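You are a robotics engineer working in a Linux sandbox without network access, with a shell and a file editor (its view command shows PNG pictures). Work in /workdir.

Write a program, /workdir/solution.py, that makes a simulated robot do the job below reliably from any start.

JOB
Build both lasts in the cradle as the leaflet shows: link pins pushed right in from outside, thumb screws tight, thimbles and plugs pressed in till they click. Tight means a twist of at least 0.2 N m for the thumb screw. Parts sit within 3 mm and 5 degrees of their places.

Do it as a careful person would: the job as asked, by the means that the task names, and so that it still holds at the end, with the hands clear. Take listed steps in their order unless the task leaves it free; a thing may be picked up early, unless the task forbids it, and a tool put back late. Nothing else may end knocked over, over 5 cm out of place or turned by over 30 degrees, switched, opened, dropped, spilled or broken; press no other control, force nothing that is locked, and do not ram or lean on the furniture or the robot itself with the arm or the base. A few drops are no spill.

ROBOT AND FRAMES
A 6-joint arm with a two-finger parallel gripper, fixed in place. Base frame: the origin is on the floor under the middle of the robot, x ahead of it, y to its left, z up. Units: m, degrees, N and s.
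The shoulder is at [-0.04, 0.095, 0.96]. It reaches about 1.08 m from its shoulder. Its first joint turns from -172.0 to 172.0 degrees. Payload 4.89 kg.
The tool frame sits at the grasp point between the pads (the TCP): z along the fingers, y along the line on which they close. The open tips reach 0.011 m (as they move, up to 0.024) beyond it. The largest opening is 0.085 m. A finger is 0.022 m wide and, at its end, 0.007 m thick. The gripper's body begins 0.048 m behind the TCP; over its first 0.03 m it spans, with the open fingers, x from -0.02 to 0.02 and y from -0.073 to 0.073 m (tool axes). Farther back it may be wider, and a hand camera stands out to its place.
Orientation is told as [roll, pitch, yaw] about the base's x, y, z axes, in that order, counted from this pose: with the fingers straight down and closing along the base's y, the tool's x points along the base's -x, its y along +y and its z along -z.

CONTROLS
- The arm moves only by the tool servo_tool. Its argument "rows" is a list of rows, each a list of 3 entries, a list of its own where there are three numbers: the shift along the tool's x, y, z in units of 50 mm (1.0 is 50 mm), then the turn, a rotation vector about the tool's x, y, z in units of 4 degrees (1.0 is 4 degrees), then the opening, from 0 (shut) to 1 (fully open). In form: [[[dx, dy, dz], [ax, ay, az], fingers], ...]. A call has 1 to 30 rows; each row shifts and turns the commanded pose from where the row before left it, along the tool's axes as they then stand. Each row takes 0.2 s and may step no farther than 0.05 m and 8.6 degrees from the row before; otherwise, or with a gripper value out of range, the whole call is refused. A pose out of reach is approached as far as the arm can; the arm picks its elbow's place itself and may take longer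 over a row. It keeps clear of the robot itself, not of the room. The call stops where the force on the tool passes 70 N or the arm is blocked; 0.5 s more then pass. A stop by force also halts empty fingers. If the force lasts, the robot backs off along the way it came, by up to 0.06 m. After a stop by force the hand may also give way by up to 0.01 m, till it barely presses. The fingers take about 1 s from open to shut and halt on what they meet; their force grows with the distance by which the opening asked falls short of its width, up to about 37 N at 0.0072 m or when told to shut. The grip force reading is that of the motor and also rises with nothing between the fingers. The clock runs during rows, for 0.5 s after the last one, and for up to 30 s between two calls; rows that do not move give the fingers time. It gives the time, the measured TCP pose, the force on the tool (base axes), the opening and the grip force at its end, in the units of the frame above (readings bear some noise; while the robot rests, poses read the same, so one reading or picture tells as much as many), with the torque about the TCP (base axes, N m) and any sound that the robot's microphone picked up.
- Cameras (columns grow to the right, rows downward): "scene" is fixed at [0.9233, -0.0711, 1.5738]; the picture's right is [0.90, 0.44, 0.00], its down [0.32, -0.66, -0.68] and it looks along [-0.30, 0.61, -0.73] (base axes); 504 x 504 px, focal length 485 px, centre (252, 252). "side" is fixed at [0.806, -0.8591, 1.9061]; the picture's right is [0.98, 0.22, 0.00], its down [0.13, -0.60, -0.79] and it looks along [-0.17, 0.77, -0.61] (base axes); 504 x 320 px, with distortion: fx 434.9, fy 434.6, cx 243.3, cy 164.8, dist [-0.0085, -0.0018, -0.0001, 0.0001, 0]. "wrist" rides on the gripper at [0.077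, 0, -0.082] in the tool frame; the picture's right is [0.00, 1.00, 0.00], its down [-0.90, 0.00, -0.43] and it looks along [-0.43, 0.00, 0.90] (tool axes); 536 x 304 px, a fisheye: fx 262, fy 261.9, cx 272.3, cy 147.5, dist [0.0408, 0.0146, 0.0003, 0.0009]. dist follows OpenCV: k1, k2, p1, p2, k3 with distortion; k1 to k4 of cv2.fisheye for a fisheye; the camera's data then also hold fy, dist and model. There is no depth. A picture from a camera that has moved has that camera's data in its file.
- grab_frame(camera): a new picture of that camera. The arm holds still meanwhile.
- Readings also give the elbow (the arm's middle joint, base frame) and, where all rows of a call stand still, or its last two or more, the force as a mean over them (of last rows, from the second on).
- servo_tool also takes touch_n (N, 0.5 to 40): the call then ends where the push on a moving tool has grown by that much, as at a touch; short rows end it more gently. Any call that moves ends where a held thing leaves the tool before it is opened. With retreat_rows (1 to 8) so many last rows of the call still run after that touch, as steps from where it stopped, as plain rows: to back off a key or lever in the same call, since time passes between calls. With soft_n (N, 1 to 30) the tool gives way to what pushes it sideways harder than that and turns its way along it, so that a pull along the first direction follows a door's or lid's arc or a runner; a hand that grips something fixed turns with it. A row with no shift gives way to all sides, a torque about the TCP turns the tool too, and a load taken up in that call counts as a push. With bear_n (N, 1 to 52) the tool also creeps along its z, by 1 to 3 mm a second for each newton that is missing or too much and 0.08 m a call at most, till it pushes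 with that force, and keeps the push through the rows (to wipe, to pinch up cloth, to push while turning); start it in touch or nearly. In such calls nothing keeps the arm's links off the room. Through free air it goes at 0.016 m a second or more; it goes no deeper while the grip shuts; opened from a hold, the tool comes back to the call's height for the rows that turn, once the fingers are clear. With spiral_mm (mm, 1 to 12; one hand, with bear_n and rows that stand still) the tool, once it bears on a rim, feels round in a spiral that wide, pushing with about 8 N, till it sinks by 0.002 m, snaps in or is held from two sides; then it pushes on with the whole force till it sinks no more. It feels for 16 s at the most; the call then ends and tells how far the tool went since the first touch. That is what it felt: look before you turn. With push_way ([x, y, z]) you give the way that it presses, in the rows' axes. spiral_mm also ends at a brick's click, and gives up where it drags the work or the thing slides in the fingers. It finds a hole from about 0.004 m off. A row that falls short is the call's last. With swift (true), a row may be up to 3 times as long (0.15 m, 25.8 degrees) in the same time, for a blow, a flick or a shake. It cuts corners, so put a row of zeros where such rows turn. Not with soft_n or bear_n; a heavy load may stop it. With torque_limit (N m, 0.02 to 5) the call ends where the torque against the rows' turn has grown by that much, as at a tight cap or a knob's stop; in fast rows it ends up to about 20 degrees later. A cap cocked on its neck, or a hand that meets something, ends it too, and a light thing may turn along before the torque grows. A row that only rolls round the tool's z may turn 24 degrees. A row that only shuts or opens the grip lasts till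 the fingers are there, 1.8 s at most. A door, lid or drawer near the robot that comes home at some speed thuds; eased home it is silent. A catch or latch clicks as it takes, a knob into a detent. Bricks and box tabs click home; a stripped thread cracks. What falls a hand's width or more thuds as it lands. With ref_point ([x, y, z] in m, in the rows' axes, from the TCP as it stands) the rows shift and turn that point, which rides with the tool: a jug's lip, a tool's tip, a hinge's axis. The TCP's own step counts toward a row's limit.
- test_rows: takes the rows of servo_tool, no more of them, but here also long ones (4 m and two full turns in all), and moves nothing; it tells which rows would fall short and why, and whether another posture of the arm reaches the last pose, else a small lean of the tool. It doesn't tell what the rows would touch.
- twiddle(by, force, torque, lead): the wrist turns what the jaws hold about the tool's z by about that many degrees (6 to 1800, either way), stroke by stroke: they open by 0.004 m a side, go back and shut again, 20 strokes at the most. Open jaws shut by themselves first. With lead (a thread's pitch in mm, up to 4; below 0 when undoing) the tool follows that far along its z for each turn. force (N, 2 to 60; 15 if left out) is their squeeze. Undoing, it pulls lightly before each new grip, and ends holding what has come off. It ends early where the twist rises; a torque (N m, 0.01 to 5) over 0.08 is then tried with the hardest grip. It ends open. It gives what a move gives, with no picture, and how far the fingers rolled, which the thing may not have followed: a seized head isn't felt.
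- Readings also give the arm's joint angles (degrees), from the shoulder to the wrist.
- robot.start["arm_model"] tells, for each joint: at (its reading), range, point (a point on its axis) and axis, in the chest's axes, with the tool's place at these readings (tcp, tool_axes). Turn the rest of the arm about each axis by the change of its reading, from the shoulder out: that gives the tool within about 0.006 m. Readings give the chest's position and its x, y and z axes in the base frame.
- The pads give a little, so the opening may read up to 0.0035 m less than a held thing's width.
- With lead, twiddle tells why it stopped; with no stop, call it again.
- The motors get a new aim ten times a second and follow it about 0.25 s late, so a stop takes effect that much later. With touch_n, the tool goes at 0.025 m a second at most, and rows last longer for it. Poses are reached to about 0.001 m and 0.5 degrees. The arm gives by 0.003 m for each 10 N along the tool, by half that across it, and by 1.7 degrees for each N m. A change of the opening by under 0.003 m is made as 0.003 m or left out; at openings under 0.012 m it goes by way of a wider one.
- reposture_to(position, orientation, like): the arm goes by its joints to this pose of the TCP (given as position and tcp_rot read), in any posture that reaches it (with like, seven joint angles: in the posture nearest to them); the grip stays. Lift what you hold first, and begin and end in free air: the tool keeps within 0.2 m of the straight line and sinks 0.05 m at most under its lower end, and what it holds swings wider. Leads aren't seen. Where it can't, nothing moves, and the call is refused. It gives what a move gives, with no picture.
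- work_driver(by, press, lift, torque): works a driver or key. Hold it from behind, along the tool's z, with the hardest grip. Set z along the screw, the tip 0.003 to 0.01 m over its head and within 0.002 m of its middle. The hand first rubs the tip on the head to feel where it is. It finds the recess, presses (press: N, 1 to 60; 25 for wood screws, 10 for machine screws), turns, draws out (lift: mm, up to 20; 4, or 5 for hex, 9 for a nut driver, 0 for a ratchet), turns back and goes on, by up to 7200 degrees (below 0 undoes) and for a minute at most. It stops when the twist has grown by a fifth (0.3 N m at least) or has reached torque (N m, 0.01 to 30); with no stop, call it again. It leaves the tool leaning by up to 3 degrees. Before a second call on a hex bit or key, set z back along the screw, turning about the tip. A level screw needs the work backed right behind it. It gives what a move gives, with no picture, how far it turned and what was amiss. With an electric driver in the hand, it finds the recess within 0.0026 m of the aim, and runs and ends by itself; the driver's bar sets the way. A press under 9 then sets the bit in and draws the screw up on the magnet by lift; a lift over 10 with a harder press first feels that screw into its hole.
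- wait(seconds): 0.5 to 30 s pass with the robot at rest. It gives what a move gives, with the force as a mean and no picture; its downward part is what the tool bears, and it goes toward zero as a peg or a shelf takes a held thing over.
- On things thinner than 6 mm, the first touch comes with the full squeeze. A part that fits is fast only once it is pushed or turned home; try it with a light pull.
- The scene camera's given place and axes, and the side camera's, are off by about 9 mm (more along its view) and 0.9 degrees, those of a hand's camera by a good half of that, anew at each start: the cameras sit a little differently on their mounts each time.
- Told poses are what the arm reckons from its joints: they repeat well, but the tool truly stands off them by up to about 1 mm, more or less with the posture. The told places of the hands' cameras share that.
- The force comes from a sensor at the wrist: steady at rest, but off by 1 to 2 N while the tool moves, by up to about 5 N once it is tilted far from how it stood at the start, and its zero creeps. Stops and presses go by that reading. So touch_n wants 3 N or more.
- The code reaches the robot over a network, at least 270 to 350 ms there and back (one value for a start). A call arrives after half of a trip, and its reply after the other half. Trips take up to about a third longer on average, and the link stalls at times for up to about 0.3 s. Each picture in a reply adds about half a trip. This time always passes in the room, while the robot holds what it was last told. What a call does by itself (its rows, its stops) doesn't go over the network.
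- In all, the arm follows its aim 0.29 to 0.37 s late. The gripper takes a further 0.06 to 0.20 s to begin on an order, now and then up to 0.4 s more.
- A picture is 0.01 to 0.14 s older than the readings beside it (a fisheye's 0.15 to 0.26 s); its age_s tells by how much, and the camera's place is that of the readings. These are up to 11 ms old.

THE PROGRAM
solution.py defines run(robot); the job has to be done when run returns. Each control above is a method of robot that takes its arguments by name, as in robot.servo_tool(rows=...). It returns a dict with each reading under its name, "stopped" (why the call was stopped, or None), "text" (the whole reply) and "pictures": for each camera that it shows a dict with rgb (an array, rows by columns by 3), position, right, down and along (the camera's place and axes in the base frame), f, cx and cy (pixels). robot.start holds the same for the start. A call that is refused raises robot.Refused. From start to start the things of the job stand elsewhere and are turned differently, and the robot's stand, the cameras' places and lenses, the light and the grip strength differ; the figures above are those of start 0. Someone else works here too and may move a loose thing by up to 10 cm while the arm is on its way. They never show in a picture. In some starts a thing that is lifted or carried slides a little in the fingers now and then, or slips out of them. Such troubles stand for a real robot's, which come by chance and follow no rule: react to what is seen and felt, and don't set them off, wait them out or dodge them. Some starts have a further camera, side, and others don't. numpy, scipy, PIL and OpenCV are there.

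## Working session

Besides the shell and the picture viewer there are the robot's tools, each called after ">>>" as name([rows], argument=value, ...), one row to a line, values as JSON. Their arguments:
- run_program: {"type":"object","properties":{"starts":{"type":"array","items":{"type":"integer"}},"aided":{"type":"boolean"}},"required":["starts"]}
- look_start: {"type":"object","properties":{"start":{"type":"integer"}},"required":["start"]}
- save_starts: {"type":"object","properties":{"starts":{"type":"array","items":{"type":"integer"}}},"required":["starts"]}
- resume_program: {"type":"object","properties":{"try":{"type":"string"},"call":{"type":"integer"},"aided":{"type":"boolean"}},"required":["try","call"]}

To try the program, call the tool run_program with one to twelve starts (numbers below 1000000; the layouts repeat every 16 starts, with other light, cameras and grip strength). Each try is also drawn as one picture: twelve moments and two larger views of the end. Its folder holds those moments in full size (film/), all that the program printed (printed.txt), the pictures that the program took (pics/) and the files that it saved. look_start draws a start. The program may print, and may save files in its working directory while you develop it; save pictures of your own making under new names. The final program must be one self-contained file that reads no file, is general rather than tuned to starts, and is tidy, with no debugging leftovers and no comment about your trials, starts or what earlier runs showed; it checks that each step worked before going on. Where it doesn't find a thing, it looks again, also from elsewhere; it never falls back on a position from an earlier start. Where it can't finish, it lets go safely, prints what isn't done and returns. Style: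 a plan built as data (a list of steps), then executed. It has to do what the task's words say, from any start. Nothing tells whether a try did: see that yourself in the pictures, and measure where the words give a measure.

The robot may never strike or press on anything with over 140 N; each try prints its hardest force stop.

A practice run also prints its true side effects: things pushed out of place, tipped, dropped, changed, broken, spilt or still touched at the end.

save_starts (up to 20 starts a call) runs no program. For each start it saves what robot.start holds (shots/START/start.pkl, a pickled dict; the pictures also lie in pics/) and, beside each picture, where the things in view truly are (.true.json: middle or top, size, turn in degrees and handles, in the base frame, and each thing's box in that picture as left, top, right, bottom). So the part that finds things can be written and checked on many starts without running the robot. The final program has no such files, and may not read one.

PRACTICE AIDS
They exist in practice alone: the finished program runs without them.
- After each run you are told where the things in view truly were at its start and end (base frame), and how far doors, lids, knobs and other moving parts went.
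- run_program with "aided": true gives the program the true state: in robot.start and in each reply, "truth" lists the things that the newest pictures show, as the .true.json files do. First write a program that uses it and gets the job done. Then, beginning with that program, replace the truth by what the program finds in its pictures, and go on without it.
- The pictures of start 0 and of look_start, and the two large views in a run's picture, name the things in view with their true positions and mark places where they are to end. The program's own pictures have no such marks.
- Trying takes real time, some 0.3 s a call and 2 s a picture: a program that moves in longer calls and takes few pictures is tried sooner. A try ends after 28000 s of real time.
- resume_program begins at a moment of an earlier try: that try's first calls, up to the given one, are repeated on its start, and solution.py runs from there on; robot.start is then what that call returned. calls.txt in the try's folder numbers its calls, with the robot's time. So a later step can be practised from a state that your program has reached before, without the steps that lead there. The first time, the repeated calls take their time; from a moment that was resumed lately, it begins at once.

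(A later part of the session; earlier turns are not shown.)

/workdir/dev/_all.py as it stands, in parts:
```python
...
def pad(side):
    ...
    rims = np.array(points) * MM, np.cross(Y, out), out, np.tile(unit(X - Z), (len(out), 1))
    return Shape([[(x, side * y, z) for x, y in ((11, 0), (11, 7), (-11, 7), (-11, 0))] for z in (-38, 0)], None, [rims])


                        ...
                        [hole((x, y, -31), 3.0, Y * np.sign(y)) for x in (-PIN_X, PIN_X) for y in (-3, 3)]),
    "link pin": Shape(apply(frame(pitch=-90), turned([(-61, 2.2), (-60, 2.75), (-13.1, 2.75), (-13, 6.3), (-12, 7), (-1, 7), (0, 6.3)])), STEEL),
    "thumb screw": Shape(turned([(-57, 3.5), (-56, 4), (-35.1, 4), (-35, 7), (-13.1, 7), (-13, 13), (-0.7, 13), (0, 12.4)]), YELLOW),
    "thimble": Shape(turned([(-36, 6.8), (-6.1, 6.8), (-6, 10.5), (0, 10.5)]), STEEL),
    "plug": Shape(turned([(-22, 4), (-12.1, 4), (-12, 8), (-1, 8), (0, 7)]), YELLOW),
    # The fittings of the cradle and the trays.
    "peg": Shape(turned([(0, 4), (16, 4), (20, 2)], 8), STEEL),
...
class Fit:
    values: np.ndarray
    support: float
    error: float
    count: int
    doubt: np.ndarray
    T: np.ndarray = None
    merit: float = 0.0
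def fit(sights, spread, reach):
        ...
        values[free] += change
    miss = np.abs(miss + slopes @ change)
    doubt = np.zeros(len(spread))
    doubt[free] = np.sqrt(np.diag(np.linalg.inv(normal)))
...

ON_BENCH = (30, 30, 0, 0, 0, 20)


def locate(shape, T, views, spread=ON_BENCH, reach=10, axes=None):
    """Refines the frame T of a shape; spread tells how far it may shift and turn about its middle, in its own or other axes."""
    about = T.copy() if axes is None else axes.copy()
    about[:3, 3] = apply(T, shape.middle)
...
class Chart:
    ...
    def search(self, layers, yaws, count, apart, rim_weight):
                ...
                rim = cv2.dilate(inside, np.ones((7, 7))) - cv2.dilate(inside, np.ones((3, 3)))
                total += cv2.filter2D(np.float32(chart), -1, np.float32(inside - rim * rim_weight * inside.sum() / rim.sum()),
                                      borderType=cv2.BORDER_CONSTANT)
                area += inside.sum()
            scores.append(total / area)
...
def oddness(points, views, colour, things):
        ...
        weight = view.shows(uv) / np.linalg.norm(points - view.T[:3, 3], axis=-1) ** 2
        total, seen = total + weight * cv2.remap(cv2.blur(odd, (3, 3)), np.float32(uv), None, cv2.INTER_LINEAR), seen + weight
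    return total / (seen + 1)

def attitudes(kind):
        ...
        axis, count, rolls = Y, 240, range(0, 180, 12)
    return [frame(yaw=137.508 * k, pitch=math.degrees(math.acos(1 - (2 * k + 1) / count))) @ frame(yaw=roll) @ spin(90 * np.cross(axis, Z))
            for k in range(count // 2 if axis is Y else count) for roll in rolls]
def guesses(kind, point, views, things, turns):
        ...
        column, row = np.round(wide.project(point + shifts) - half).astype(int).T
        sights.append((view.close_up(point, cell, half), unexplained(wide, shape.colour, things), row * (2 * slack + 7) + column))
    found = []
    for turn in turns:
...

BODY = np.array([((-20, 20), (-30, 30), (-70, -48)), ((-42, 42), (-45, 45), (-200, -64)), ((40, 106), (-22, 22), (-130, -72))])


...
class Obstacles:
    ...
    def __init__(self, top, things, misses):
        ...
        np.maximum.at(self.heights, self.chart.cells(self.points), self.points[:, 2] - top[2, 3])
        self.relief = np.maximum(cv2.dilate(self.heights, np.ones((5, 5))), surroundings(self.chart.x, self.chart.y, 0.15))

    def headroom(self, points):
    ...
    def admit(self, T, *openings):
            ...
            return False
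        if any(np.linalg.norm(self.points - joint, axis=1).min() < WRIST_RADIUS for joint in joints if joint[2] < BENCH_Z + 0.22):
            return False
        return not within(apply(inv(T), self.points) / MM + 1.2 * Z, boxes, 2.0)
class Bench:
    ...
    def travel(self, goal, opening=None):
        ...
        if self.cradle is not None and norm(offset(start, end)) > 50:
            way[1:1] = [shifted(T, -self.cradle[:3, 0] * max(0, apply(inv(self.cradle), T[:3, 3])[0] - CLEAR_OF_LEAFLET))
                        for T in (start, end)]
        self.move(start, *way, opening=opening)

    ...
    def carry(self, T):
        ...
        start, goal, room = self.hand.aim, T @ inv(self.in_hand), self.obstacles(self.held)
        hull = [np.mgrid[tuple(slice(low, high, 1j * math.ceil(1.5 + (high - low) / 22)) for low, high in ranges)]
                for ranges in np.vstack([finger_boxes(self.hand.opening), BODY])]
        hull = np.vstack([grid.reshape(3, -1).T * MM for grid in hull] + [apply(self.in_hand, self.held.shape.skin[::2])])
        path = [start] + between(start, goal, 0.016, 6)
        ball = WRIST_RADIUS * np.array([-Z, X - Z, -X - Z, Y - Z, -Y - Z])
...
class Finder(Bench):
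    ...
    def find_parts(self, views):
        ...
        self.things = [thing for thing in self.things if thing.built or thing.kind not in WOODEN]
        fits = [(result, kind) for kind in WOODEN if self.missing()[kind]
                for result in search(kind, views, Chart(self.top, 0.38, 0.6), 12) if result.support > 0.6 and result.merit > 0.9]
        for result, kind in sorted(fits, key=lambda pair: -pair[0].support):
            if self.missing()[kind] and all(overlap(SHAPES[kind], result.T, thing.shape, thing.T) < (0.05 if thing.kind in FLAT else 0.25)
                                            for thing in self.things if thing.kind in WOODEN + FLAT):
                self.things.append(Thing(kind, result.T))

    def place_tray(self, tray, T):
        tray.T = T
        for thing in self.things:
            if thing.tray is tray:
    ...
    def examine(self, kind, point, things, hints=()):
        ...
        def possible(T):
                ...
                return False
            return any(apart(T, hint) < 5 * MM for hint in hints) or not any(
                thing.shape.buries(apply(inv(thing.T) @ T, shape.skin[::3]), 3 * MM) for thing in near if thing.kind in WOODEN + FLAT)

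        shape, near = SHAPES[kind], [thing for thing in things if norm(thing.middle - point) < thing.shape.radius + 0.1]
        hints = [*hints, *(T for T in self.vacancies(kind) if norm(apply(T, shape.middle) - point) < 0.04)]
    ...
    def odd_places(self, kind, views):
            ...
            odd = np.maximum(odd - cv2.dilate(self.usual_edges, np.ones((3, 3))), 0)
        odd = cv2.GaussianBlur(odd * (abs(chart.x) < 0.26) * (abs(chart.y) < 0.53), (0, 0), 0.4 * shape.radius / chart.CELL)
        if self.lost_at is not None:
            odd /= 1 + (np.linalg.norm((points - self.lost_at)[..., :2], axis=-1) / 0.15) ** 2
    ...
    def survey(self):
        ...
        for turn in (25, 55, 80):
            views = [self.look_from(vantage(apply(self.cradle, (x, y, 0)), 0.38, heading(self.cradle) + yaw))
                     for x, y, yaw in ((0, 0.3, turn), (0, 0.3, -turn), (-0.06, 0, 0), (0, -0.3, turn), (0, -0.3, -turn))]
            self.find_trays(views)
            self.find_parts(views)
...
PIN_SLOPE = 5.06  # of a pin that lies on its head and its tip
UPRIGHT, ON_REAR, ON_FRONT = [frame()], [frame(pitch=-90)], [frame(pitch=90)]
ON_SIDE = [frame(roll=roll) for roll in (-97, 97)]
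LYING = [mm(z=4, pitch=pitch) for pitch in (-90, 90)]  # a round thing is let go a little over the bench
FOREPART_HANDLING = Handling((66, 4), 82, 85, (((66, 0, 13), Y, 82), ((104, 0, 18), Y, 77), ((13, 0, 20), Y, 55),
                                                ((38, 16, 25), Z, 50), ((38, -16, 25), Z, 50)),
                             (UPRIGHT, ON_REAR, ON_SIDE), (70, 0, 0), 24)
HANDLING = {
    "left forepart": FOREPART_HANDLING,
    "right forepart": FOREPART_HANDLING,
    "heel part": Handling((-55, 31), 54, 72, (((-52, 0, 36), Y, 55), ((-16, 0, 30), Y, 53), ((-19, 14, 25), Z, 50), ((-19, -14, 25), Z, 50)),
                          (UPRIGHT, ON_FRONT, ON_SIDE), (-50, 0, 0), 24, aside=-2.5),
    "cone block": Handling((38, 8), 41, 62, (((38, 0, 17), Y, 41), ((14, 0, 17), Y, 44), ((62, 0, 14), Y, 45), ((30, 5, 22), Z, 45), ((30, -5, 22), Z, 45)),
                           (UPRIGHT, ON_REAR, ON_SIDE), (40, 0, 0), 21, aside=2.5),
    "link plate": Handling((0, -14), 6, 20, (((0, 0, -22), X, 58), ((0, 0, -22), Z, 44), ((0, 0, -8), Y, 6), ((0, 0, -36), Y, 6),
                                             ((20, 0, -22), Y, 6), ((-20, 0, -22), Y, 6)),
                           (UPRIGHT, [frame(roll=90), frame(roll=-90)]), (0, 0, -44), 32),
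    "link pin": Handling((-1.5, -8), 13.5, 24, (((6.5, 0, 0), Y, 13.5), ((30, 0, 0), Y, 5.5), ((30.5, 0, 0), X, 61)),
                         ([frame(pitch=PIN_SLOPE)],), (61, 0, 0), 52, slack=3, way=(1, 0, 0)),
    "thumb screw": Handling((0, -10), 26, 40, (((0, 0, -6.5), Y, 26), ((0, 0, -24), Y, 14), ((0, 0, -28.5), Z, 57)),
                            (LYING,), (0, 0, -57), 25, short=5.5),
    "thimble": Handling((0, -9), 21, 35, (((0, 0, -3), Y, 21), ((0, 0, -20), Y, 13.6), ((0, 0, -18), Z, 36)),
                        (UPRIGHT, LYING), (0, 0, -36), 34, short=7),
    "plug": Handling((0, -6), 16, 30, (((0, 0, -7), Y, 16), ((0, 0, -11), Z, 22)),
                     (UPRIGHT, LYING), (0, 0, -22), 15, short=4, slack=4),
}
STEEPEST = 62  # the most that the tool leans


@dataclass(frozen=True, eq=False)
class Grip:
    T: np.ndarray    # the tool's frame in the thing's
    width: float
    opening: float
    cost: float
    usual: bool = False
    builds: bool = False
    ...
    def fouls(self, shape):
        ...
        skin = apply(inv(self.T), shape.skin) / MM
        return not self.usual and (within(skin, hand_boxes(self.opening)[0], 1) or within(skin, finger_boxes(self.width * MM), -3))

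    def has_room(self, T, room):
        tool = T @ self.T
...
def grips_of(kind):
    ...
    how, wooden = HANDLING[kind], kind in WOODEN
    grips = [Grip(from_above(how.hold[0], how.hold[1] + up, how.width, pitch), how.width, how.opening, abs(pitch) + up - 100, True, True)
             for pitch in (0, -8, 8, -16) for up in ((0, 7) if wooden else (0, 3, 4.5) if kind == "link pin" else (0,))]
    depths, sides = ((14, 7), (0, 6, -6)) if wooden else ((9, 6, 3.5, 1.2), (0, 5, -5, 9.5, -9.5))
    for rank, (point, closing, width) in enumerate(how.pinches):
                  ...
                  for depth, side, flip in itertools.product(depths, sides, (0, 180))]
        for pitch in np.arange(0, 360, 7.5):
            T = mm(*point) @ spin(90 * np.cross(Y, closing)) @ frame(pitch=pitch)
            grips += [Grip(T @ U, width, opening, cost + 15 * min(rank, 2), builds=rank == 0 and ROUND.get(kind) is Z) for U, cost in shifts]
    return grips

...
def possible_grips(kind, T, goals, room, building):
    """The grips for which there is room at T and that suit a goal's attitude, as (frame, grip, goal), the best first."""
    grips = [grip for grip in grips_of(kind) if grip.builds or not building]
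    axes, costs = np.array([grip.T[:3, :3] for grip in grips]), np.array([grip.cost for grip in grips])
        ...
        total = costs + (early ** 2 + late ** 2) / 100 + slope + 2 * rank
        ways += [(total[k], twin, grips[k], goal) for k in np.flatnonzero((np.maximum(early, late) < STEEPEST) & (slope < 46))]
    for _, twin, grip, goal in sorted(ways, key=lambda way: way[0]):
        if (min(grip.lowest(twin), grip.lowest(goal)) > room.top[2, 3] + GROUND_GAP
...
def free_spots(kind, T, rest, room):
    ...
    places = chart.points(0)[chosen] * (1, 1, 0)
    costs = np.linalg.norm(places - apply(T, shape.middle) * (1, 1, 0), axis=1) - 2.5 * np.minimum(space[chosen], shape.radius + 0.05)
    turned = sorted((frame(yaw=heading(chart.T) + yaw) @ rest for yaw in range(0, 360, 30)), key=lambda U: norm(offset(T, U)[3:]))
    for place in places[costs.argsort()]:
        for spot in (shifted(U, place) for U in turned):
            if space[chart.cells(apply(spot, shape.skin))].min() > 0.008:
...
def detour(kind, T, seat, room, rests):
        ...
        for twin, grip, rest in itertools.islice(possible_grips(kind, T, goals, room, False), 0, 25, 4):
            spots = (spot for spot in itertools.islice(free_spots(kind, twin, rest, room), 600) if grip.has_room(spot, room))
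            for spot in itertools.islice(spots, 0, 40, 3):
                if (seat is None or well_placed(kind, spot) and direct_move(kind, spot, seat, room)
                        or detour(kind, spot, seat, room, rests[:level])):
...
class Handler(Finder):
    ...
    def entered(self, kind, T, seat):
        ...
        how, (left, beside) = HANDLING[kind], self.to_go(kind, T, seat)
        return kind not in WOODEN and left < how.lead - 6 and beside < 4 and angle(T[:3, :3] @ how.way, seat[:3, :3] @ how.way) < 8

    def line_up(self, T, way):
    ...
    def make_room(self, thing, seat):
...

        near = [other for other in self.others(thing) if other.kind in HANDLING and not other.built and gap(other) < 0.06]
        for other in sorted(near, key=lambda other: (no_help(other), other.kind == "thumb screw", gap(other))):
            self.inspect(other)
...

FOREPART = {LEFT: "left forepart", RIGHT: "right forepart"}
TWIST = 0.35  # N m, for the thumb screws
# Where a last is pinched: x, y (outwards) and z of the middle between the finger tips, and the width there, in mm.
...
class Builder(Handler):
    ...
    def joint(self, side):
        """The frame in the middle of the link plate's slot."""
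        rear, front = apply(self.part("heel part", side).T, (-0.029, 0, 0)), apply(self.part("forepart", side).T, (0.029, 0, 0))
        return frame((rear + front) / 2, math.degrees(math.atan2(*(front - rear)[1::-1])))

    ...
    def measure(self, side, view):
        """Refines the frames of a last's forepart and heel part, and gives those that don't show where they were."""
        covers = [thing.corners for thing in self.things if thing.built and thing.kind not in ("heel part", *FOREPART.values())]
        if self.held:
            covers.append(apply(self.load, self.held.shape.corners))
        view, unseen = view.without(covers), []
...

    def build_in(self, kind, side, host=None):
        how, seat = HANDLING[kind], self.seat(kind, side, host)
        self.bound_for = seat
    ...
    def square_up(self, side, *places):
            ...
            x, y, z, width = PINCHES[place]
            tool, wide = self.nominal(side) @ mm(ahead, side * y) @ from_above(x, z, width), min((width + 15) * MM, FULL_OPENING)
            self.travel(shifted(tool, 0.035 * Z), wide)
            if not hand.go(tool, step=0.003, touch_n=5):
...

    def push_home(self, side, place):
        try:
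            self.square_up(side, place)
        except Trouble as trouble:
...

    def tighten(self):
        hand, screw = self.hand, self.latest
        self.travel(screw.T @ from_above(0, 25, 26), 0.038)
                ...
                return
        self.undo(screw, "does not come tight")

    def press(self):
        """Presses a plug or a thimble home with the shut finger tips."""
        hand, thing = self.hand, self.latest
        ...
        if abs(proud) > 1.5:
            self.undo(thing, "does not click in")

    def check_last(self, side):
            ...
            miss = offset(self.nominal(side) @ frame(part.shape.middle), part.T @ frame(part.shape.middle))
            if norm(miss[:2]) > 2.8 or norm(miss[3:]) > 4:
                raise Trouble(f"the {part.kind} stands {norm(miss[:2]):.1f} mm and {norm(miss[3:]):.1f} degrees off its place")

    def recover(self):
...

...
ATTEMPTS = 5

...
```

```bash
cd /workdir && cp -r src /tmp/src_before && cat > /tmp/edit.py <<'EOF'
import glob
S={f:open(f).read() for f in sorted(glob.glob('/workdir/src/*.py'))}
def rep(old,new):
    hits=[f for f in S if old in S[f]]
    assert len(hits)==1 and S[hits[0]].count(old)==1,(hits,old)
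    S[hits[0]]=S[hits[0]].replace(old,new)
def between(a,b):
    f=[f for f in S if a in S[f]][0]; s=S[f]; i=s.index(a); return s[i:s.index(b,i)]

rep('''    return Shape([[(x, side * y, z) for x, y in ((11, 0), (11, 7), (-11, 7), (-11, 0))] for z in (-38, 0)], None, [rims])
''','''    rings = [[(x, side * y, z) for x, y in ((11, 0), (11, 7), (-11, 7), (-11, 0))] for z in (-38, 0)]
    return Shape(rings, None, [rims])
''')
rep(between('    "link pin": Shape(','    "thimble": Shape('),
'''    "link pin": Shape(apply(frame(pitch=-90), turned(
        [(-61, 2.2), (-60, 2.75), (-13.1, 2.75), (-13, 6.3), (-12, 7), (-1, 7), (0, 6.3)])), STEEL),
    "thumb screw": Shape(turned(
        [(-57, 3.5), (-56, 4), (-35.1, 4), (-35, 7), (-13.1, 7), (-13, 13), (-0.7, 13), (0, 12.4)]), YELLOW),
''')
rep('''    """Refines the frame T of a shape; spread tells how far it may shift and turn about its middle, in its own or other axes."""
''','''    """Refines the frame T of a shape.

    spread tells how far it may shift and turn about its middle, in its own axes or in the given ones.
    """
''')
rep('''                total += cv2.filter2D(np.float32(chart), -1, np.float32(inside - rim * rim_weight * inside.sum() / rim.sum()),
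                                      borderType=cv2.BORDER_CONSTANT)
''','''                kernel = np.float32(inside - rim * rim_weight * inside.sum() / rim.sum())
                total += cv2.filter2D(np.float32(chart), -1, kernel, borderType=cv2.BORDER_CONSTANT)
''')
rep('''        total, seen = total + weight * cv2.remap(cv2.blur(odd, (3, 3)), np.float32(uv), None, cv2.INTER_LINEAR), seen + weight
''','''        total += weight * cv2.remap(cv2.blur(odd, (3, 3)), np.float32(uv), None, cv2.INTER_LINEAR)
        seen += weight
''')
rep(between('    return [frame(yaw=137.508 * k','\n\n\ndef guesses'),
'''    ways = [frame(yaw=137.508 * k, pitch=math.degrees(math.acos(1 - (2 * k + 1) / count)))
            for k in range(count // 2 if axis is Y else count)]
    return [way @ frame(yaw=roll) @ spin(90 * np.cross(axis, Z)) for way in ways for roll in rolls]''')
rep('''        sights.append((view.close_up(point, cell, half), unexplained(wide, shape.colour, things), row * (2 * slack + 7) + column))
''','''        signs = unexplained(wide, shape.colour, things)
        sights.append((view.close_up(point, cell, half), signs, row * (2 * slack + 7) + column))
''')
rep('''BODY = np.array([((-20, 20), (-30, 30), (-70, -48)), ((-42, 42), (-45, 45), (-200, -64)), ((40, 106), (-22, 22), (-130, -72))])
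''','''BODY = np.array([((-20, 20), (-30, 30), (-70, -48)),     # the palm
                 ((-42, 42), (-45, 45), (-200, -64)),    # the gripper's housing
                 ((40, 106), (-22, 22), (-130, -72))])   # the camera
''')
rep('''        self.relief = np.maximum(cv2.dilate(self.heights, np.ones((5, 5))), surroundings(self.chart.x, self.chart.y, 0.15))
''','''        beyond = surroundings(self.chart.x, self.chart.y, 0.15)
        self.relief = np.maximum(cv2.dilate(self.heights, np.ones((5, 5))), beyond)
''')
rep('''        if any(np.linalg.norm(self.points - joint, axis=1).min() < WRIST_RADIUS for joint in joints if joint[2] < BENCH_Z + 0.22):
''','''        low = joints[joints[:, 2] < BENCH_Z + 0.22]
        if any(np.linalg.norm(self.points - joint, axis=1).min() < WRIST_RADIUS for joint in low):
''')
rep('''            way[1:1] = [shifted(T, -self.cradle[:3, 0] * max(0, apply(inv(self.cradle), T[:3, 3])[0] - CLEAR_OF_LEAFLET))
                        for T in (start, end)]
''','''            ahead = self.cradle[:3, 0]
            way[1:1] = [shifted(T, -ahead * max(0, (T - self.cradle)[:3, 3] @ ahead - CLEAR_OF_LEAFLET))
                        for T in (start, end)]
''')
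rep('''        hull = [np.mgrid[tuple(slice(low, high, 1j * math.ceil(1.5 + (high - low) / 22)) for low, high in ranges)]
                for ranges in np.vstack([finger_boxes(self.hand.opening), BODY])]
        hull = np.vstack([grid.reshape(3, -1).T * MM for grid in hull] + [apply(self.in_hand, self.held.shape.skin[::2])])
''','''        grids = [np.mgrid[tuple(slice(low, high, 1j * math.ceil(1.5 + (high - low) / 22)) for low, high in ranges)]
                 for ranges in np.vstack([finger_boxes(self.hand.opening), BODY])]
        hull = np.vstack([grid.reshape(3, -1).T * MM for grid in grids]
                         + [apply(self.in_hand, self.held.shape.skin[::2])])
''')
rep(between('        fits = [(result, kind) for kind in WOODEN if self.missing()[kind]','    def place_tray'),
'''        fits = [(result, kind) for kind in WOODEN if self.missing()[kind]
                for result in search(kind, views, Chart(self.top, 0.38, 0.6), 12)
                if result.support > 0.6 and result.merit > 0.9]
        for result, kind in sorted(fits, key=lambda pair: -pair[0].support):
            clear = all(overlap(SHAPES[kind], result.T, thing.shape, thing.T) < (0.05 if thing.kind in FLAT else 0.25)
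                        for thing in self.things if thing.kind in WOODEN + FLAT)
            if clear and self.missing()[kind]:
                self.things.append(Thing(kind, result.T))

''')
rep('''            return any(apart(T, hint) < 5 * MM for hint in hints) or not any(
                thing.shape.buries(apply(inv(thing.T) @ T, shape.skin[::3]), 3 * MM) for thing in near if thing.kind in WOODEN + FLAT)
''','''            return any(apart(T, hint) < 5 * MM for hint in hints) or not any(
                thing.shape.buries(apply(inv(thing.T) @ T, shape.skin[::3]), 3 * MM)
                for thing in near if thing.kind in WOODEN + FLAT)
''')
rep('''        odd = cv2.GaussianBlur(odd * (abs(chart.x) < 0.26) * (abs(chart.y) < 0.53), (0, 0), 0.4 * shape.radius / chart.CELL)
''','''        on_bench = (abs(chart.x) < 0.26) & (abs(chart.y) < 0.53)
        odd = cv2.GaussianBlur(odd * on_bench, (0, 0), 0.4 * shape.radius / chart.CELL)
''')
rep('''            views = [self.look_from(vantage(apply(self.cradle, (x, y, 0)), 0.38, heading(self.cradle) + yaw))
                     for x, y, yaw in ((0, 0.3, turn), (0, 0.3, -turn), (-0.06, 0, 0), (0, -0.3, turn), (0, -0.3, -turn))]
''','''            aims = (0, 0.3, turn), (0, 0.3, -turn), (-0.06, 0, 0), (0, -0.3, turn), (0, -0.3, -turn)
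            views = [self.look_from(vantage(apply(self.cradle, (x, y, 0)), 0.38, heading(self.cradle) + yaw))
                     for x, y, yaw in aims]
''')
rep(between('FOREPART_HANDLING = Handling(','STEEPEST = 62'),
'''FOREPART_HANDLING = Handling(
    hold=(66, 4), width=82, opening=85, rests=(UPRIGHT, ON_REAR, ON_SIDE), tip=(70, 0, 0), lead=24,
    pinches=(((66, 0, 13), Y, 82), ((104, 0, 18), Y, 77), ((13, 0, 20), Y, 55),
             ((38, 16, 25), Z, 50), ((38, -16, 25), Z, 50)))
HANDLING = {
    "left forepart": FOREPART_HANDLING,
    "right forepart": FOREPART_HANDLING,
    "heel part": Handling(
        hold=(-55, 31), width=54, opening=72, rests=(UPRIGHT, ON_FRONT, ON_SIDE), tip=(-50, 0, 0), lead=24, aside=-2.5,
        pinches=(((-52, 0, 36), Y, 55), ((-16, 0, 30), Y, 53), ((-19, 14, 25), Z, 50), ((-19, -14, 25), Z, 50))),
    "cone block": Handling(
        hold=(38, 8), width=41, opening=62, rests=(UPRIGHT, ON_REAR, ON_SIDE), tip=(40, 0, 0), lead=21, aside=2.5,
        pinches=(((38, 0, 17), Y, 41), ((14, 0, 17), Y, 44), ((62, 0, 14), Y, 45),
                 ((30, 5, 22), Z, 45), ((30, -5, 22), Z, 45))),
    "link plate": Handling(
        hold=(0, -14), width=6, opening=20, rests=(UPRIGHT, ON_FACE), tip=(0, 0, -44), lead=32,
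        pinches=(((0, 0, -22), X, 58), ((0, 0, -22), Z, 44), ((0, 0, -8), Y, 6), ((0, 0, -36), Y, 6),
                 ((20, 0, -22), Y, 6), ((-20, 0, -22), Y, 6))),
    "link pin": Handling(
        hold=(-1.5, -8), width=13.5, opening=24, rests=(SLOPING,), tip=(61, 0, 0), lead=52, slack=3, way=(1, 0, 0),
        pinches=(((6.5, 0, 0), Y, 13.5), ((30, 0, 0), Y, 5.5), ((30.5, 0, 0), X, 61))),
    "thumb screw": Handling(
        hold=(0, -10), width=26, opening=40, rests=(LYING,), tip=(0, 0, -57), lead=25, short=5.5,
        pinches=(((0, 0, -6.5), Y, 26), ((0, 0, -24), Y, 14), ((0, 0, -28.5), Z, 57))),
    "thimble": Handling(
        hold=(0, -9), width=21, opening=35, rests=(UPRIGHT, LYING), tip=(0, 0, -36), lead=34, short=7,
        pinches=(((0, 0, -3), Y, 21), ((0, 0, -20), Y, 13.6), ((0, 0, -18), Z, 36))),
    "plug": Handling(
        hold=(0, -6), width=16, opening=30, rests=(UPRIGHT, LYING), tip=(0, 0, -22), lead=15, short=4, slack=4,
        pinches=(((0, 0, -7), Y, 16), ((0, 0, -11), Z, 22))),
}
''')
rep('''UPRIGHT, ON_REAR, ON_FRONT = [frame()], [frame(pitch=-90)], [frame(pitch=90)]
ON_SIDE = [frame(roll=roll) for roll in (-97, 97)]
''','''UPRIGHT, ON_REAR, ON_FRONT, SLOPING = [frame()], [frame(pitch=-90)], [frame(pitch=90)], [frame(pitch=PIN_SLOPE)]
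ON_SIDE, ON_FACE = [frame(roll=-97), frame(roll=97)], [frame(roll=90), frame(roll=-90)]
''')
rep('''        return not self.usual and (within(skin, hand_boxes(self.opening)[0], 1) or within(skin, finger_boxes(self.width * MM), -3))
''','''        return not self.usual and (within(skin, hand_boxes(self.opening)[0], 1)
                                   or within(skin, finger_boxes(self.width * MM), -3))
''')
rep(between('    grips = [Grip(from_above(how.hold[0]','    depths, sides ='),
'''    (x, z), ups = how.hold, (0, 7) if wooden else (0, 3, 4.5) if kind == "link pin" else (0,)
    grips = [Grip(from_above(x, z + up, how.width, pitch), how.width, how.opening, abs(pitch) + up - 100, True, True)
             for pitch in (0, -8, 8, -16) for up in ups]
''')
rep('''        for pitch in np.arange(0, 360, 7.5):
            T = mm(*point) @ spin(90 * np.cross(Y, closing)) @ frame(pitch=pitch)
            grips += [Grip(T @ U, width, opening, cost + 15 * min(rank, 2), builds=rank == 0 and ROUND.get(kind) is Z) for U, cost in shifts]
''','''        builds = rank == 0 and ROUND.get(kind) is Z
        for pitch in np.arange(0, 360, 7.5):
            T = mm(*point) @ spin(90 * np.cross(Y, closing)) @ frame(pitch=pitch)
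            grips += [Grip(T @ U, width, opening, cost + 15 * min(rank, 2), builds=builds) for U, cost in shifts]
''')
rep('''    """The grips for which there is room at T and that suit a goal's attitude, as (frame, grip, goal), the best first."""
''','''    """The grips that have room at T and suit a goal's attitude, as (frame, grip, goal), the best first."""
''')
rep('''        ways += [(total[k], twin, grips[k], goal) for k in np.flatnonzero((np.maximum(early, late) < STEEPEST) & (slope < 46))]
''','''        usable = (np.maximum(early, late) < STEEPEST) & (slope < 46)
        ways += [(total[k], twin, grips[k], goal) for k in np.flatnonzero(usable)]
''')
rep(between('    costs = np.linalg.norm(places - apply(T, shape.middle)','    for place in places[costs.argsort()]'),
'''    distances = np.linalg.norm(places - apply(T, shape.middle) * (1, 1, 0), axis=1)
    costs = distances - 2.5 * np.minimum(space[chosen], shape.radius + 0.05)
    turns = sorted((frame(yaw=heading(chart.T) + yaw) @ rest for yaw in range(0, 360, 30)),
                   key=lambda U: norm(offset(T, U)[3:]))
''')
rep('for spot in (shifted(U, place) for U in turned):','for spot in (shifted(U, place) for U in turns):')
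rep('''            spots = (spot for spot in itertools.islice(free_spots(kind, twin, rest, room), 600) if grip.has_room(spot, room))
            for spot in itertools.islice(spots, 0, 40, 3):
''','''            spots = itertools.islice(free_spots(kind, twin, rest, room), 600)
            for spot in itertools.islice((spot for spot in spots if grip.has_room(spot, room)), 0, 40, 3):
''')
rep('''        return kind not in WOODEN and left < how.lead - 6 and beside < 4 and angle(T[:3, :3] @ how.way, seat[:3, :3] @ how.way) < 8
''','''        askew = angle(T[:3, :3] @ how.way, seat[:3, :3] @ how.way)
        return kind not in WOODEN and left < how.lead - 6 and beside < 4 and askew < 8
''')
rep('''        near = [other for other in self.others(thing) if other.kind in HANDLING and not other.built and gap(other) < 0.06]
''','''        near = [other for kind in HANDLING for other in self.loose(kind) if other is not thing and gap(other) < 0.06]
''')
rep('''        rear, front = apply(self.part("heel part", side).T, (-0.029, 0, 0)), apply(self.part("forepart", side).T, (0.029, 0, 0))
''','''        rear = apply(self.part("heel part", side).T, (-0.029, 0, 0))
        front = apply(self.part("forepart", side).T, (0.029, 0, 0))
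''')
rep('''        covers = [thing.corners for thing in self.things if thing.built and thing.kind not in ("heel part", *FOREPART.values())]
''','''        covers = [thing.corners for thing in self.things
                  if thing.built and thing.kind not in ("heel part", *FOREPART.values())]
''')
rep('''            tool, wide = self.nominal(side) @ mm(ahead, side * y) @ from_above(x, z, width), min((width + 15) * MM, FULL_OPENING)
''','''            tool = self.nominal(side) @ mm(ahead, side * y) @ from_above(x, z, width)
            wide = min((width + 15) * MM, FULL_OPENING)
''')
rep('''            if norm(miss[:2]) > 2.8 or norm(miss[3:]) > 4:
                raise Trouble(f"the {part.kind} stands {norm(miss[:2]):.1f} mm and {norm(miss[3:]):.1f} degrees off its place")
''','''            shift, turn = norm(miss[:2]), norm(miss[3:])
            if shift > 2.8 or turn > 4:
                raise Trouble(f"the {part.kind} stands {shift:.1f} mm and {turn:.1f} degrees off its place")
''')
rep(between('SIDES = {LEFT: "left"','def carry_out'),
'''SIDES = {LEFT: "left", RIGHT: "right"}
ATTEMPTS = 5

# The leaflet's steps. Each is done on the left last and then on the right one: (what it is for, its actions).
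# An action is a method of Builder with the arguments that follow the side.
LEAFLET = [
    ("set in the {} forepart", [(Builder.build_in, "forepart")]),
    ("set in the {} heel part", [(Builder.build_in, "heel part", "forepart"), (Builder.square_up, "joint")]),
    ("put in the {} link plate", [(Builder.build_in, "link plate", "joint"), (Builder.square_up, "joint")]),
    ("push in the {} front pin", [(Builder.build_in, "link pin", "forepart"), (Builder.push_home, "front pin")]),
    ("push in the {} rear pin", [(Builder.build_in, "link pin", "heel part"), (Builder.push_home, "rear pin")]),
    ("set on the {} cone block", [(Builder.build_in, "cone block", "joint")]),
    ("tighten the {} thumb screw", [(Builder.build_in, "thumb screw", "forepart"), (Builder.tighten,)]),
    ("press in the {} plug", [(Builder.build_in, "plug", "forepart"), (Builder.press,)]),
    ("press in the {} thimble", [(Builder.build_in, "thimble", "heel part"), (Builder.press,)]),
    ("square up the {} last", [(Builder.check_last,)]),
]


def make_plan():
    """All steps in their order, as (what it is for, [(action, arguments...), ...])."""
    plan = [("find the cradle", [(Builder.find_cradle,)]), ("find the parts", [(Builder.survey,)])]
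    for (text, actions), (side, name) in itertools.product(LEAFLET, SIDES.items()):
        plan.append((text.format(name), [(action, side, *details) for action, *details in actions]))
    return plan


''')
rep('''    def build_in(self, kind, side, host=None):
        how, seat''','''    def build_in(self, side, kind, host=None):
        """Fetches a thing and puts it into its seat in a last; host is the part that the seat is in."""
        kind = FOREPART[side] if kind == "forepart" else kind
        how, seat''')
rep('''    def tighten(self):
        hand, screw''','''    def tighten(self, side):
        """Turns the screw that has just been set in till it takes the twist."""
        hand, screw''')
rep('''        self.undo(screw, "does not come tight")''','''        self.undo(screw, f"of the {SIDES[side]} last does not come tight")''')
rep('''    def press(self):
        """Presses a plug or a thimble home with the shut finger tips."""''','''    def press(self, side):
        """Presses the plug or thimble that has just been set in home, with the shut finger tips."""''')
rep('''            self.undo(thing, "does not click in")''','''            self.undo(thing, f"of the {SIDES[side]} last does not click in")''')
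rep('''    def push_home(self, side, place):
        try:''','''    def push_home(self, side, place):
        """Drives the pin that has just been set in right home."""
        try:''')
rep('''SIDES = {LEFT: "left", RIGHT: "right"}
ATTEMPTS''','''ATTEMPTS''')
rep('''FOREPART = {LEFT: "left forepart", RIGHT: "right forepart"}
''','''SIDES = {LEFT: "left", RIGHT: "right"}
FOREPART = {side: f"{name} forepart" for side, name in SIDES.items()}
''')
rep('''    support: float
    error: float
    count: int
    doubt: np.ndarray
    T''','''    support: float  # the share of the points sought that lie on an edge
    count: int      # and their number
    T''')
rep(between('    miss = np.abs(miss + slopes @ change)\n','\n\nON_BENCH'),
'''    count = int((np.abs(miss + slopes @ change) < 1.2).sum())
    return Fit(values, count / max(sum(e.sought for _, _, e in edges), 1), count)
''')
rep('''        except (Trouble, builder.hand.robot.Refused) as trouble:''','''        except (Trouble, builder.hand.robot.Refused, ValueError, cv2.error) as trouble:''')
for f,s in S.items(): open(f,'w').write(s)
EOF
sleep 420; cat /tmp/p1.txt /tmp/p2.txt | wc -l; pgrep -f t47.py
```

```text
83
7704
7705
7706
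7708
7753
7756
```

```bash
cd /workdir && ls runs/025_start14/pics | head -20; ls pics | head; python - <<'EOF'
from PIL import Image
import glob
fs=sorted(glob.glob('/workdir/runs/00[1-3]*/pics/*wrist.png'))
print(len(fs), fs[:40])
EOF
```

```text
000_scene.json
000_scene.png
000_side.json
000_side.png
000_wrist.json
000_wrist.png
003_wrist.json
003_wrist.png
005_wrist.json
005_wrist.png
008_wrist.json
008_wrist.png
011_wrist.json
011_wrist.png
014_wrist.json
014_wrist.png
016_wrist.json
016_wrist.png
019_wrist.json
019_wrist.png
12 ['/workdir/runs/002_start0/pics/000_wrist.png', '/workdir/runs/002_start0/pics/003_wrist.png', '/workdir/runs/002_start0/pics/006_wrist.png', '/workdir/runs/002_start0/pics/008_wrist.png', '/workdir/runs/002_start0/pics/011_wrist.png', '/workdir/runs/002_start0/pics/013_wrist.png', '/workdir/runs/002_start0/pics/015_wrist.png', '/workdir/runs/002_start0/pics/018_wrist.png', '/workdir/runs/002_start0/pics/020_wrist.png', '/workdir/runs/002_start0/pics/023_wrist.png', '/workdir/runs/002_start0/pics/025_wrist.png', '/workdir/runs/003_start0/pics/000_wrist.png']
```

View /workdir/start0/pics/000_scene.png

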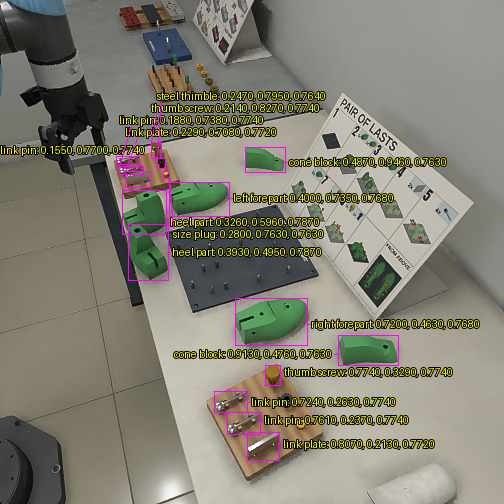

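```bash
cd /workdir && python - <<'EOF'
from PIL import Image
import glob
fs=sorted(glob.glob('/workdir/runs/002_start0/pics/*wrist.png'))
W=Image.new('RGB',(268*4,152*3))
for i,f in enumerate(fs): W.paste(Image.open(f).resize((268,152)),(268*(i%4),152*(i//4)))
W.save('/tmp/a.png')
EOF
ls /workdir/dev/*.png /tmp/*leaf* /workdir/pics 2>/dev/null | head -20
```

```text
/workdir/pics:
```

View /tmp/a.png

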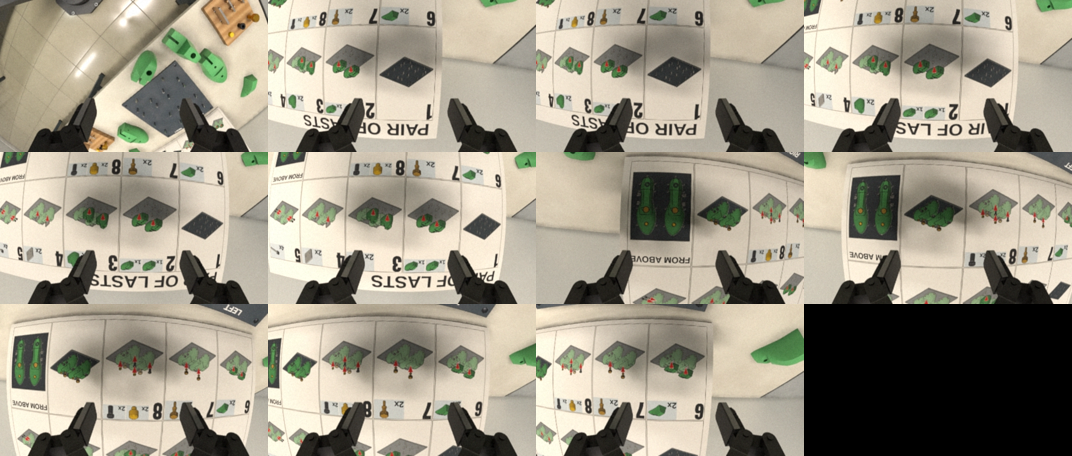

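```bash
for i in $(seq 56); do pgrep -f t47.py >/dev/null || break; sleep 10; done; cat /tmp/p1.txt /tmp/p2.txt | grep -v "e=-$" | cut -c1-120 | awk '{print}' | head -100; echo; cat /tmp/p1.txt /tmp/p2.txt | grep "OK.*e=-$"
```

```text
24/5/96 epart [50, -145, 21] g=1.46/6 OK s=0.99 n=1303  e=[-0.1, -0.5, 0.7]
24/5/152  part [-75, 130, 17] g=1.26/6 OK s=0.95 n=1162  e=[0.6, 0.1, 0.8]
24/5/219  part [-105, -80, 17] g=1.35/6 OK s=0.93 n=1288  e=[0.2, 0.8, 1.0]
24/5/285 plate [-75, 110, 12] g=0.47/5 OK s=0.77 n=292 flat e=[-0.1, 0.4, 0.9]
24/5/359 k pin [-60, 240, 3] g=0.45/6 OK s=0.66 n=218 flat e=[0.4, 0.6, 1.2]
24/5/385 k pin [-45, 210, 3] g=0.45/6 OK s=0.67 n=222 flat e=[0.8, 0.2, 1.2]
24/5/462 k pin [-5, -195, 3] g=0.42/6 OK s=0.60 n=198 flat e=[0.4, -0.5, 1.2]
24/5/475 k pin [5, -225, 3] g=0.44/6 OK s=0.55 n=182 flat e=[-0.2, 0.9, 1.2]
24/5/563 k pin [-45, 200, 3] g=0.47/6 OK s=0.68 n=222 flat e=[-0.2, 0.4, 1.2]
24/5/576 k pin [-45, 235, 3] g=0.44/6 OK s=0.67 n=218 flat e=[0.5, -0.0, 1.2]
24/8/73 epart [35, -135, 21] g=1.40/6 OK s=0.99 n=1258  e=[0.1, 0.4, 0.3]
24/8/128  part [-75, 60, 25] g=0.95/6 OK s=0.83 n=938 flat e=[0.4, 0.9, 0.9]
24/8/278 plate [-95, -265, 4] g=0.36/6 OK s=0.73 n=299 flat e=[0.5, -0.3, 0.4]
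24/8/291 plate [-60, -275, 4] g=0.37/6 OK s=0.76 n=319 flat e=[0.4, -0.2, 0.4]
24/8/359 k pin [-70, 345, 25] g=0.45/6 OK s=0.61 n=185 flat e=[-0.1, 0.1, 0.7]
24/8/398 k pin [20, 220, -1] g=0.45/6 OK s=0.58 n=186 flat e=[0.7, -0.3, 0.7]
24/8/459 k pin [-70, -245, 3] g=0.42/6 OK s=0.65 n=202 flat e=[-0.0, 0.2, 0.7]
24/8/472 k pin [-45, -225, 3] g=0.42/6 OK s=0.64 n=200 flat e=[0.3, 0.7, 0.7]
24/8/548 k pin [-115, 310, 25] g=0.50/6 OK s=0.60 n=199 flat e=[0.6, 0.8, 0.7]
24/8/574 k pin [-135, 335, 3] g=0.30/6 no s=0.53 n=88  e=[-7.7, -0.7, -12.2]
26/8/103  part [-110, -130, 17] g=1.29/6 OK s=0.98 n=1120  e=[0.6, 1.2, 0.1]
26/8/196 plate [40, 5, 12] g=0.15/6
26/8/209 plate [-10, 140, 4] g=0.44/6 OK s=0.74 n=306 flat e=[-0.1, 0.5, 0.5]
26/8/328 k pin [20, 470, 3] g=0.51/5 OK s=0.58 n=141  e=[-5.7, 1.6, 9.7]
26/11/165 plate [-10, 175, 4] g=0.44/6 OK s=0.76 n=379  e=[-0.4, -2.0, 0.2]
26/11/189 plate [40, 220, -5] g=0.45/5 OK s=0.71 n=289 flat e=[-0.5, -3.2, -0.2]
26/11/210 plate [60, 240, 14] g=0.41/5 OK s=0.74 n=257 flat e=[-0.3, -1.8, -0.2]
26/11/285 k pin [-85, 245, 25] g=0.34/6 OK s=0.67 n=163 flat e=[0.9, -1.6, 0.1]
27/11/286 k pin [-85, 250, 3] g=0.34/6 OK s=0.69 n=167 flat e=[0.9, -1.5, 0.1]
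27/11/324 k pin [-105, 245, 25] g=0.53/6 OK s=0.62 n=200 flat e=[1.4, -2.3, 0.1]
27/11/337 k pin [-95, 215, 3] g=0.53/6 OK s=0.60 n=198 flat e=[1.3, -2.4, 0.1]
27/11/376 k pin [-98, 232, 19] g=0.52/6 OK s=0.62 n=200 flat e=[1.3, -2.4, 0.1]
27/11/400 k pin [-100, 380, -1] g=0.45/6 OK s=0.66 n=200 flat e=[0.5, -2.0, 0.1]
27/11/471 k pin [20, 180, 3] g=0.44/6 OK s=0.66 n=198 flat e=[0.2, -2.2, 0.1]
24/6/105  part [-75, 60, 25] g=0.95/6 OK s=0.85 n=1009 flat e=[0.4, 0.3, 0.6]
24/6/220 plate [-125, -155, 4] g=0.52/6 OK s=0.74 n=376  e=[0.3, 0.9, -0.4]
24/6/233 plate [-160, -165, 4] g=0.54/6 OK s=0.76 n=386  e=[0.1, 0.7, -0.5]
24/6/258 plate [-140, -200, 14] g=0.47/6 OK s=0.81 n=331 flat e=[0.1, -0.0, 0.1]
24/6/308 k pin [-45, 210, 3] g=0.45/6 OK s=0.65 n=213 flat e=[0.8, -0.9, 0.4]
24/6/321 k pin [-30, 180, 3] g=0.46/6 OK s=0.67 n=221 flat e=[1.0, -0.4, 0.4]
24/6/410 k pin [-105, -280, 3] g=0.36/6 OK s=0.85 n=292  e=[0.2, -0.3, -0.7]
24/6/474 k pin [-65, 200, 3] g=0.46/6 OK s=0.67 n=221 flat e=[1.0, -0.3, 0.4]
24/6/487 k pin [-55, 170, 3] g=0.47/6 OK s=0.68 n=220 flat e=[1.4, -0.1, 0.4]
24/6/563 k pin [-100, -245, 3] g=0.43/6 OK s=0.68 n=223 flat e=[0.7, 0.8, 0.4]
24/6/589 k pin [-70, -235, 3] g=0.45/6 OK s=0.60 n=197 flat e=[1.1, 1.3, 0.4]
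24/6/654 block [35, 150, 14] g=1.42/6 OK s=0.99 n=844  e=[0.1, 0.7, -0.3]
24/6/822 screw [15, -140, 3] g=0.91/6 OK s=0.79 n=288  e=[0.8, -0.6, -0.6]
24/6/906 plug [150, 325, -3] g=1.20/5 OK s=0.86 n=166 flat e=[0.6, -0.2, 0.0]
24/6/929 plug [80, 320, 4] g=1.10/5 OK s=0.84 n=157 flat e=[0.7, 0.2, 0.0]
24/6/1028 imble [-65, 110, 7] g=0.45/5 OK s=0.83 n=187  e=[0.6, -0.7, -0.4]
24/6/1051 imble [-60, 200, 6] g=0.84/6 OK s=0.95 n=262 flat e=[0.5, -0.0, -0.0]
24/10/128  part [-70, -135, 17] g=1.29/6 OK s=0.96 n=1115  e=[-0.1, -0.0, -1.1]
24/10/198 plate [-35, 145, 4] g=0.38/6 OK s=0.83 n=328 flat e=[-0.7, 0.3, -0.6]
24/10/314 k pin [-130, 310, 3] g=0.48/6 OK s=0.60 n=199 flat e=[0.4, 0.6, -0.3]
24/10/327 k pin [-100, 300, 25] g=0.49/6 OK s=0.65 n=217 flat e=[0.5, 0.3, -0.3]
24/10/340 k pin [-155, 330, 25] g=0.47/6 OK s=0.69 n=225 flat e=[0.0, -0.8, -0.3]
24/11/107  part [-75, 55, 25] g=0.97/6 OK s=0.87 n=930 flat e=[0.2, -1.2, 0.3]
24/11/241 plate [-25, 20, 12] g=0.26/6 OK s=0.76 n=317  e=[-1.0, -2.5, -0.9]
24/11/265 plate [40, 200, -5] g=0.46/5 OK s=0.77 n=333 flat e=[-0.2, -3.0, -0.2]
24/11/288 plate [60, 240, 14] g=0.42/5 OK s=0.76 n=266 flat e=[-0.3, -2.1, -0.2]
24/11/358 k pin [-60, -195, 3] g=0.45/6 OK s=0.71 n=217 flat e=[-1.5, -1.1, 0.1]
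24/11/371 k pin [-70, -225, 3] g=0.46/6 OK s=0.72 n=224 flat e=[-1.6, -1.6, 0.1]
24/11/461 k pin [-175, 220, 25] g=0.31/6 OK s=0.63 n=181  e=[0.6, -1.7, -0.9]
26/10/135 plate [-100, 265, 4] g=0.36/6 OK s=0.79 n=283 flat e=[-0.8, -0.4, -0.5]
26/10/255 k pin [-85, 230, 3] g=0.43/6 OK s=0.57 n=178 flat e=[0.6, -0.4, -0.2]
26/10/320 k pin [-45, -69, 35] g=0.30/4 no s=0.69 n=107  e=[-8.9, 9.8, 1.8]
26/10/333 k pin [-50, -145, 3] g=0.35/6 OK s=0.62 n=190  e=[-0.8, 1.1, -0.7]
26/10/356 k pin [-20, -220, -1] g=0.45/6 OK s=0.73 n=224 flat e=[-0.5, 1.2, -0.2]
26/10/451 screw [-10, 195, 3] g=1.15/6 OK s=0.87 n=275 flat e=[-0.5, -0.0, -0.1]
26/10/569 plug [100, -95, 5] g=0.33/6
26/10/582 plug [105, -20, 5] g=0.32/6

24/5/848 imble [-80, -190, -1] g=0.73/6 OK s=0.94 n=254 flat e=-
24/5/871 imble [-80, -180, 10] g=0.80/6 OK s=1.00 n=221 flat e=-
27/11/350 k pin [40, 235, 3] g=0.25/5 OK s=0.55 n=84  e=-
24/6/1100 imble [-70, -280, -1] g=0.67/6 OK s=0.94 n=228  e=-
24/6/1149 imble [-105, -175, -1] g=0.83/6 OK s=0.96 n=256 flat e=-
26/10/543 plug [79, -56, 40] g=1.36/6 OK s=0.99 n=103  e=-
```

```bash
cd /workdir && pgrep -f t47.py; python /tmp/edit.py && sed -i 's/ e={r.error:.2f}//' dev/trace.py && sed -i "s/{'flat' if q.doubt\[2\]==0 else ''}/{'flat' if q.values[2]==0 else ''}/" dev/t47.py && ./build.sh && awk 'length>120{print FILENAME":"FNR": "$0}' src/*.py; python - <<'EOF'
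import ast,re,collections
s=open('/workdir/solution.py').read(); t=ast.parse(s)
names=collections.Counter(re.findall(r'[A-Za-z_]\w*',s))
for n in ast.walk(t):
    if isinstance(n,(ast.FunctionDef,ast.ClassDef)) and names[n.name]<2: print('unused',n.name)
    if isinstance(n,ast.Name) and isinstance(n.ctx,ast.Store) and names[n.id]<2: print('unused var',n.id)
    if isinstance(n,ast.Attribute) and isinstance(n.ctx,ast.Store) and names[n.attr]<2: print('unused attr',n.attr)
    if isinstance(n,ast.Import):
        for a in n.names:
            if names[a.asname or a.name]<2: print('unused import',a.name)
# unused locals
for f in ast.walk(t):
    if isinstance(f,ast.FunctionDef):
        st={n.id for n in ast.walk(f) if isinstance(n,ast.Name) and isinstance(n.ctx,ast.Store)}|{a.arg for a in f.args.args}
        ld={n.id for n in ast.walk(f) if isinstance(n,ast.Name) and isinstance(n.ctx,ast.Load)}
        if st-ld-{'_','self'}: print(f.name,st-ld)
import importlib.util
spec=importlib.util.spec_from_file_location('s','/workdir/solution.py'); m=importlib.util.module_from_spec(spec); import sys; sys.modules['s']=m; spec.loader.exec_module(m)
for t,a in m.make_plan(): print(t,[(x[0].__name__,)+x[1:] for x in a])
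EOF
cd dev && python t47.py "link pin" 28/9/
```

```text
1874 solution.py
unused run
find the cradle [('find_cradle',)]
find the parts [('survey',)]
set in the left forepart [('build_in', 1, 'forepart')]
set in the right forepart [('build_in', -1, 'forepart')]
set in the left heel part [('build_in', 1, 'heel part', 'forepart'), ('square_up', 1, 'joint')]
set in the right heel part [('build_in', -1, 'heel part', 'forepart'), ('square_up', -1, 'joint')]
put in the left link plate [('build_in', 1, 'link plate', 'joint'), ('square_up', 1, 'joint')]
put in the right link plate [('build_in', -1, 'link plate', 'joint'), ('square_up', -1, 'joint')]
push in the left front pin [('build_in', 1, 'link pin', 'forepart'), ('push_home', 1, 'front pin')]
push in the right front pin [('build_in', -1, 'link pin', 'forepart'), ('push_home', -1, 'front pin')]
push in the left rear pin [('build_in', 1, 'link pin', 'heel part'), ('push_home', 1, 'rear pin')]
push in the right rear pin [('build_in', -1, 'link pin', 'heel part'), ('push_home', -1, 'rear pin')]
set on the left cone block [('build_in', 1, 'cone block', 'joint')]
set on the right cone block [('build_in', -1, 'cone block', 'joint')]
tighten the left thumb screw [('build_in', 1, 'thumb screw', 'forepart'), ('tighten', 1)]
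tighten the right thumb screw [('build_in', -1, 'thumb screw', 'forepart'), ('tighten', -1)]
press in the left plug [('build_in', 1, 'plug', 'forepart'), ('press', 1)]
press in the right plug [('build_in', -1, 'plug', 'forepart'), ('press', -1)]
press in the left thimble [('build_in', 1, 'thimble', 'heel part'), ('press', 1)]
press in the right thimble [('build_in', -1, 'thimble', 'heel part'), ('press', -1)]
square up the left last [('check_last', 1)]
square up the right last [('check_last', -1)]
28/9/170 k pin [-10, 70, 35] g=0.16/4 no s=0.49 n=69 flat e=-
28/9/183 k pin [-20, 160, 3] g=0.40/6 OK s=0.74 n=227  e=[1.2, 0.3, 0.1]
28/9/206 k pin [-20, 200, -3] g=0.44/6 OK s=0.66 n=194 flat e=[-0.1, -0.5, 0.6]
28/9/336 k pin [-120, -240, 3] g=0.49/6 OK s=0.72 n=221 flat e=[1.0, 0.1, 0.6]
```

```bash
cd /workdir && echo "" > dev/cfg.py && ./build.sh spy.py trace.py cfg.py
```

```text
2014 solution.py
```

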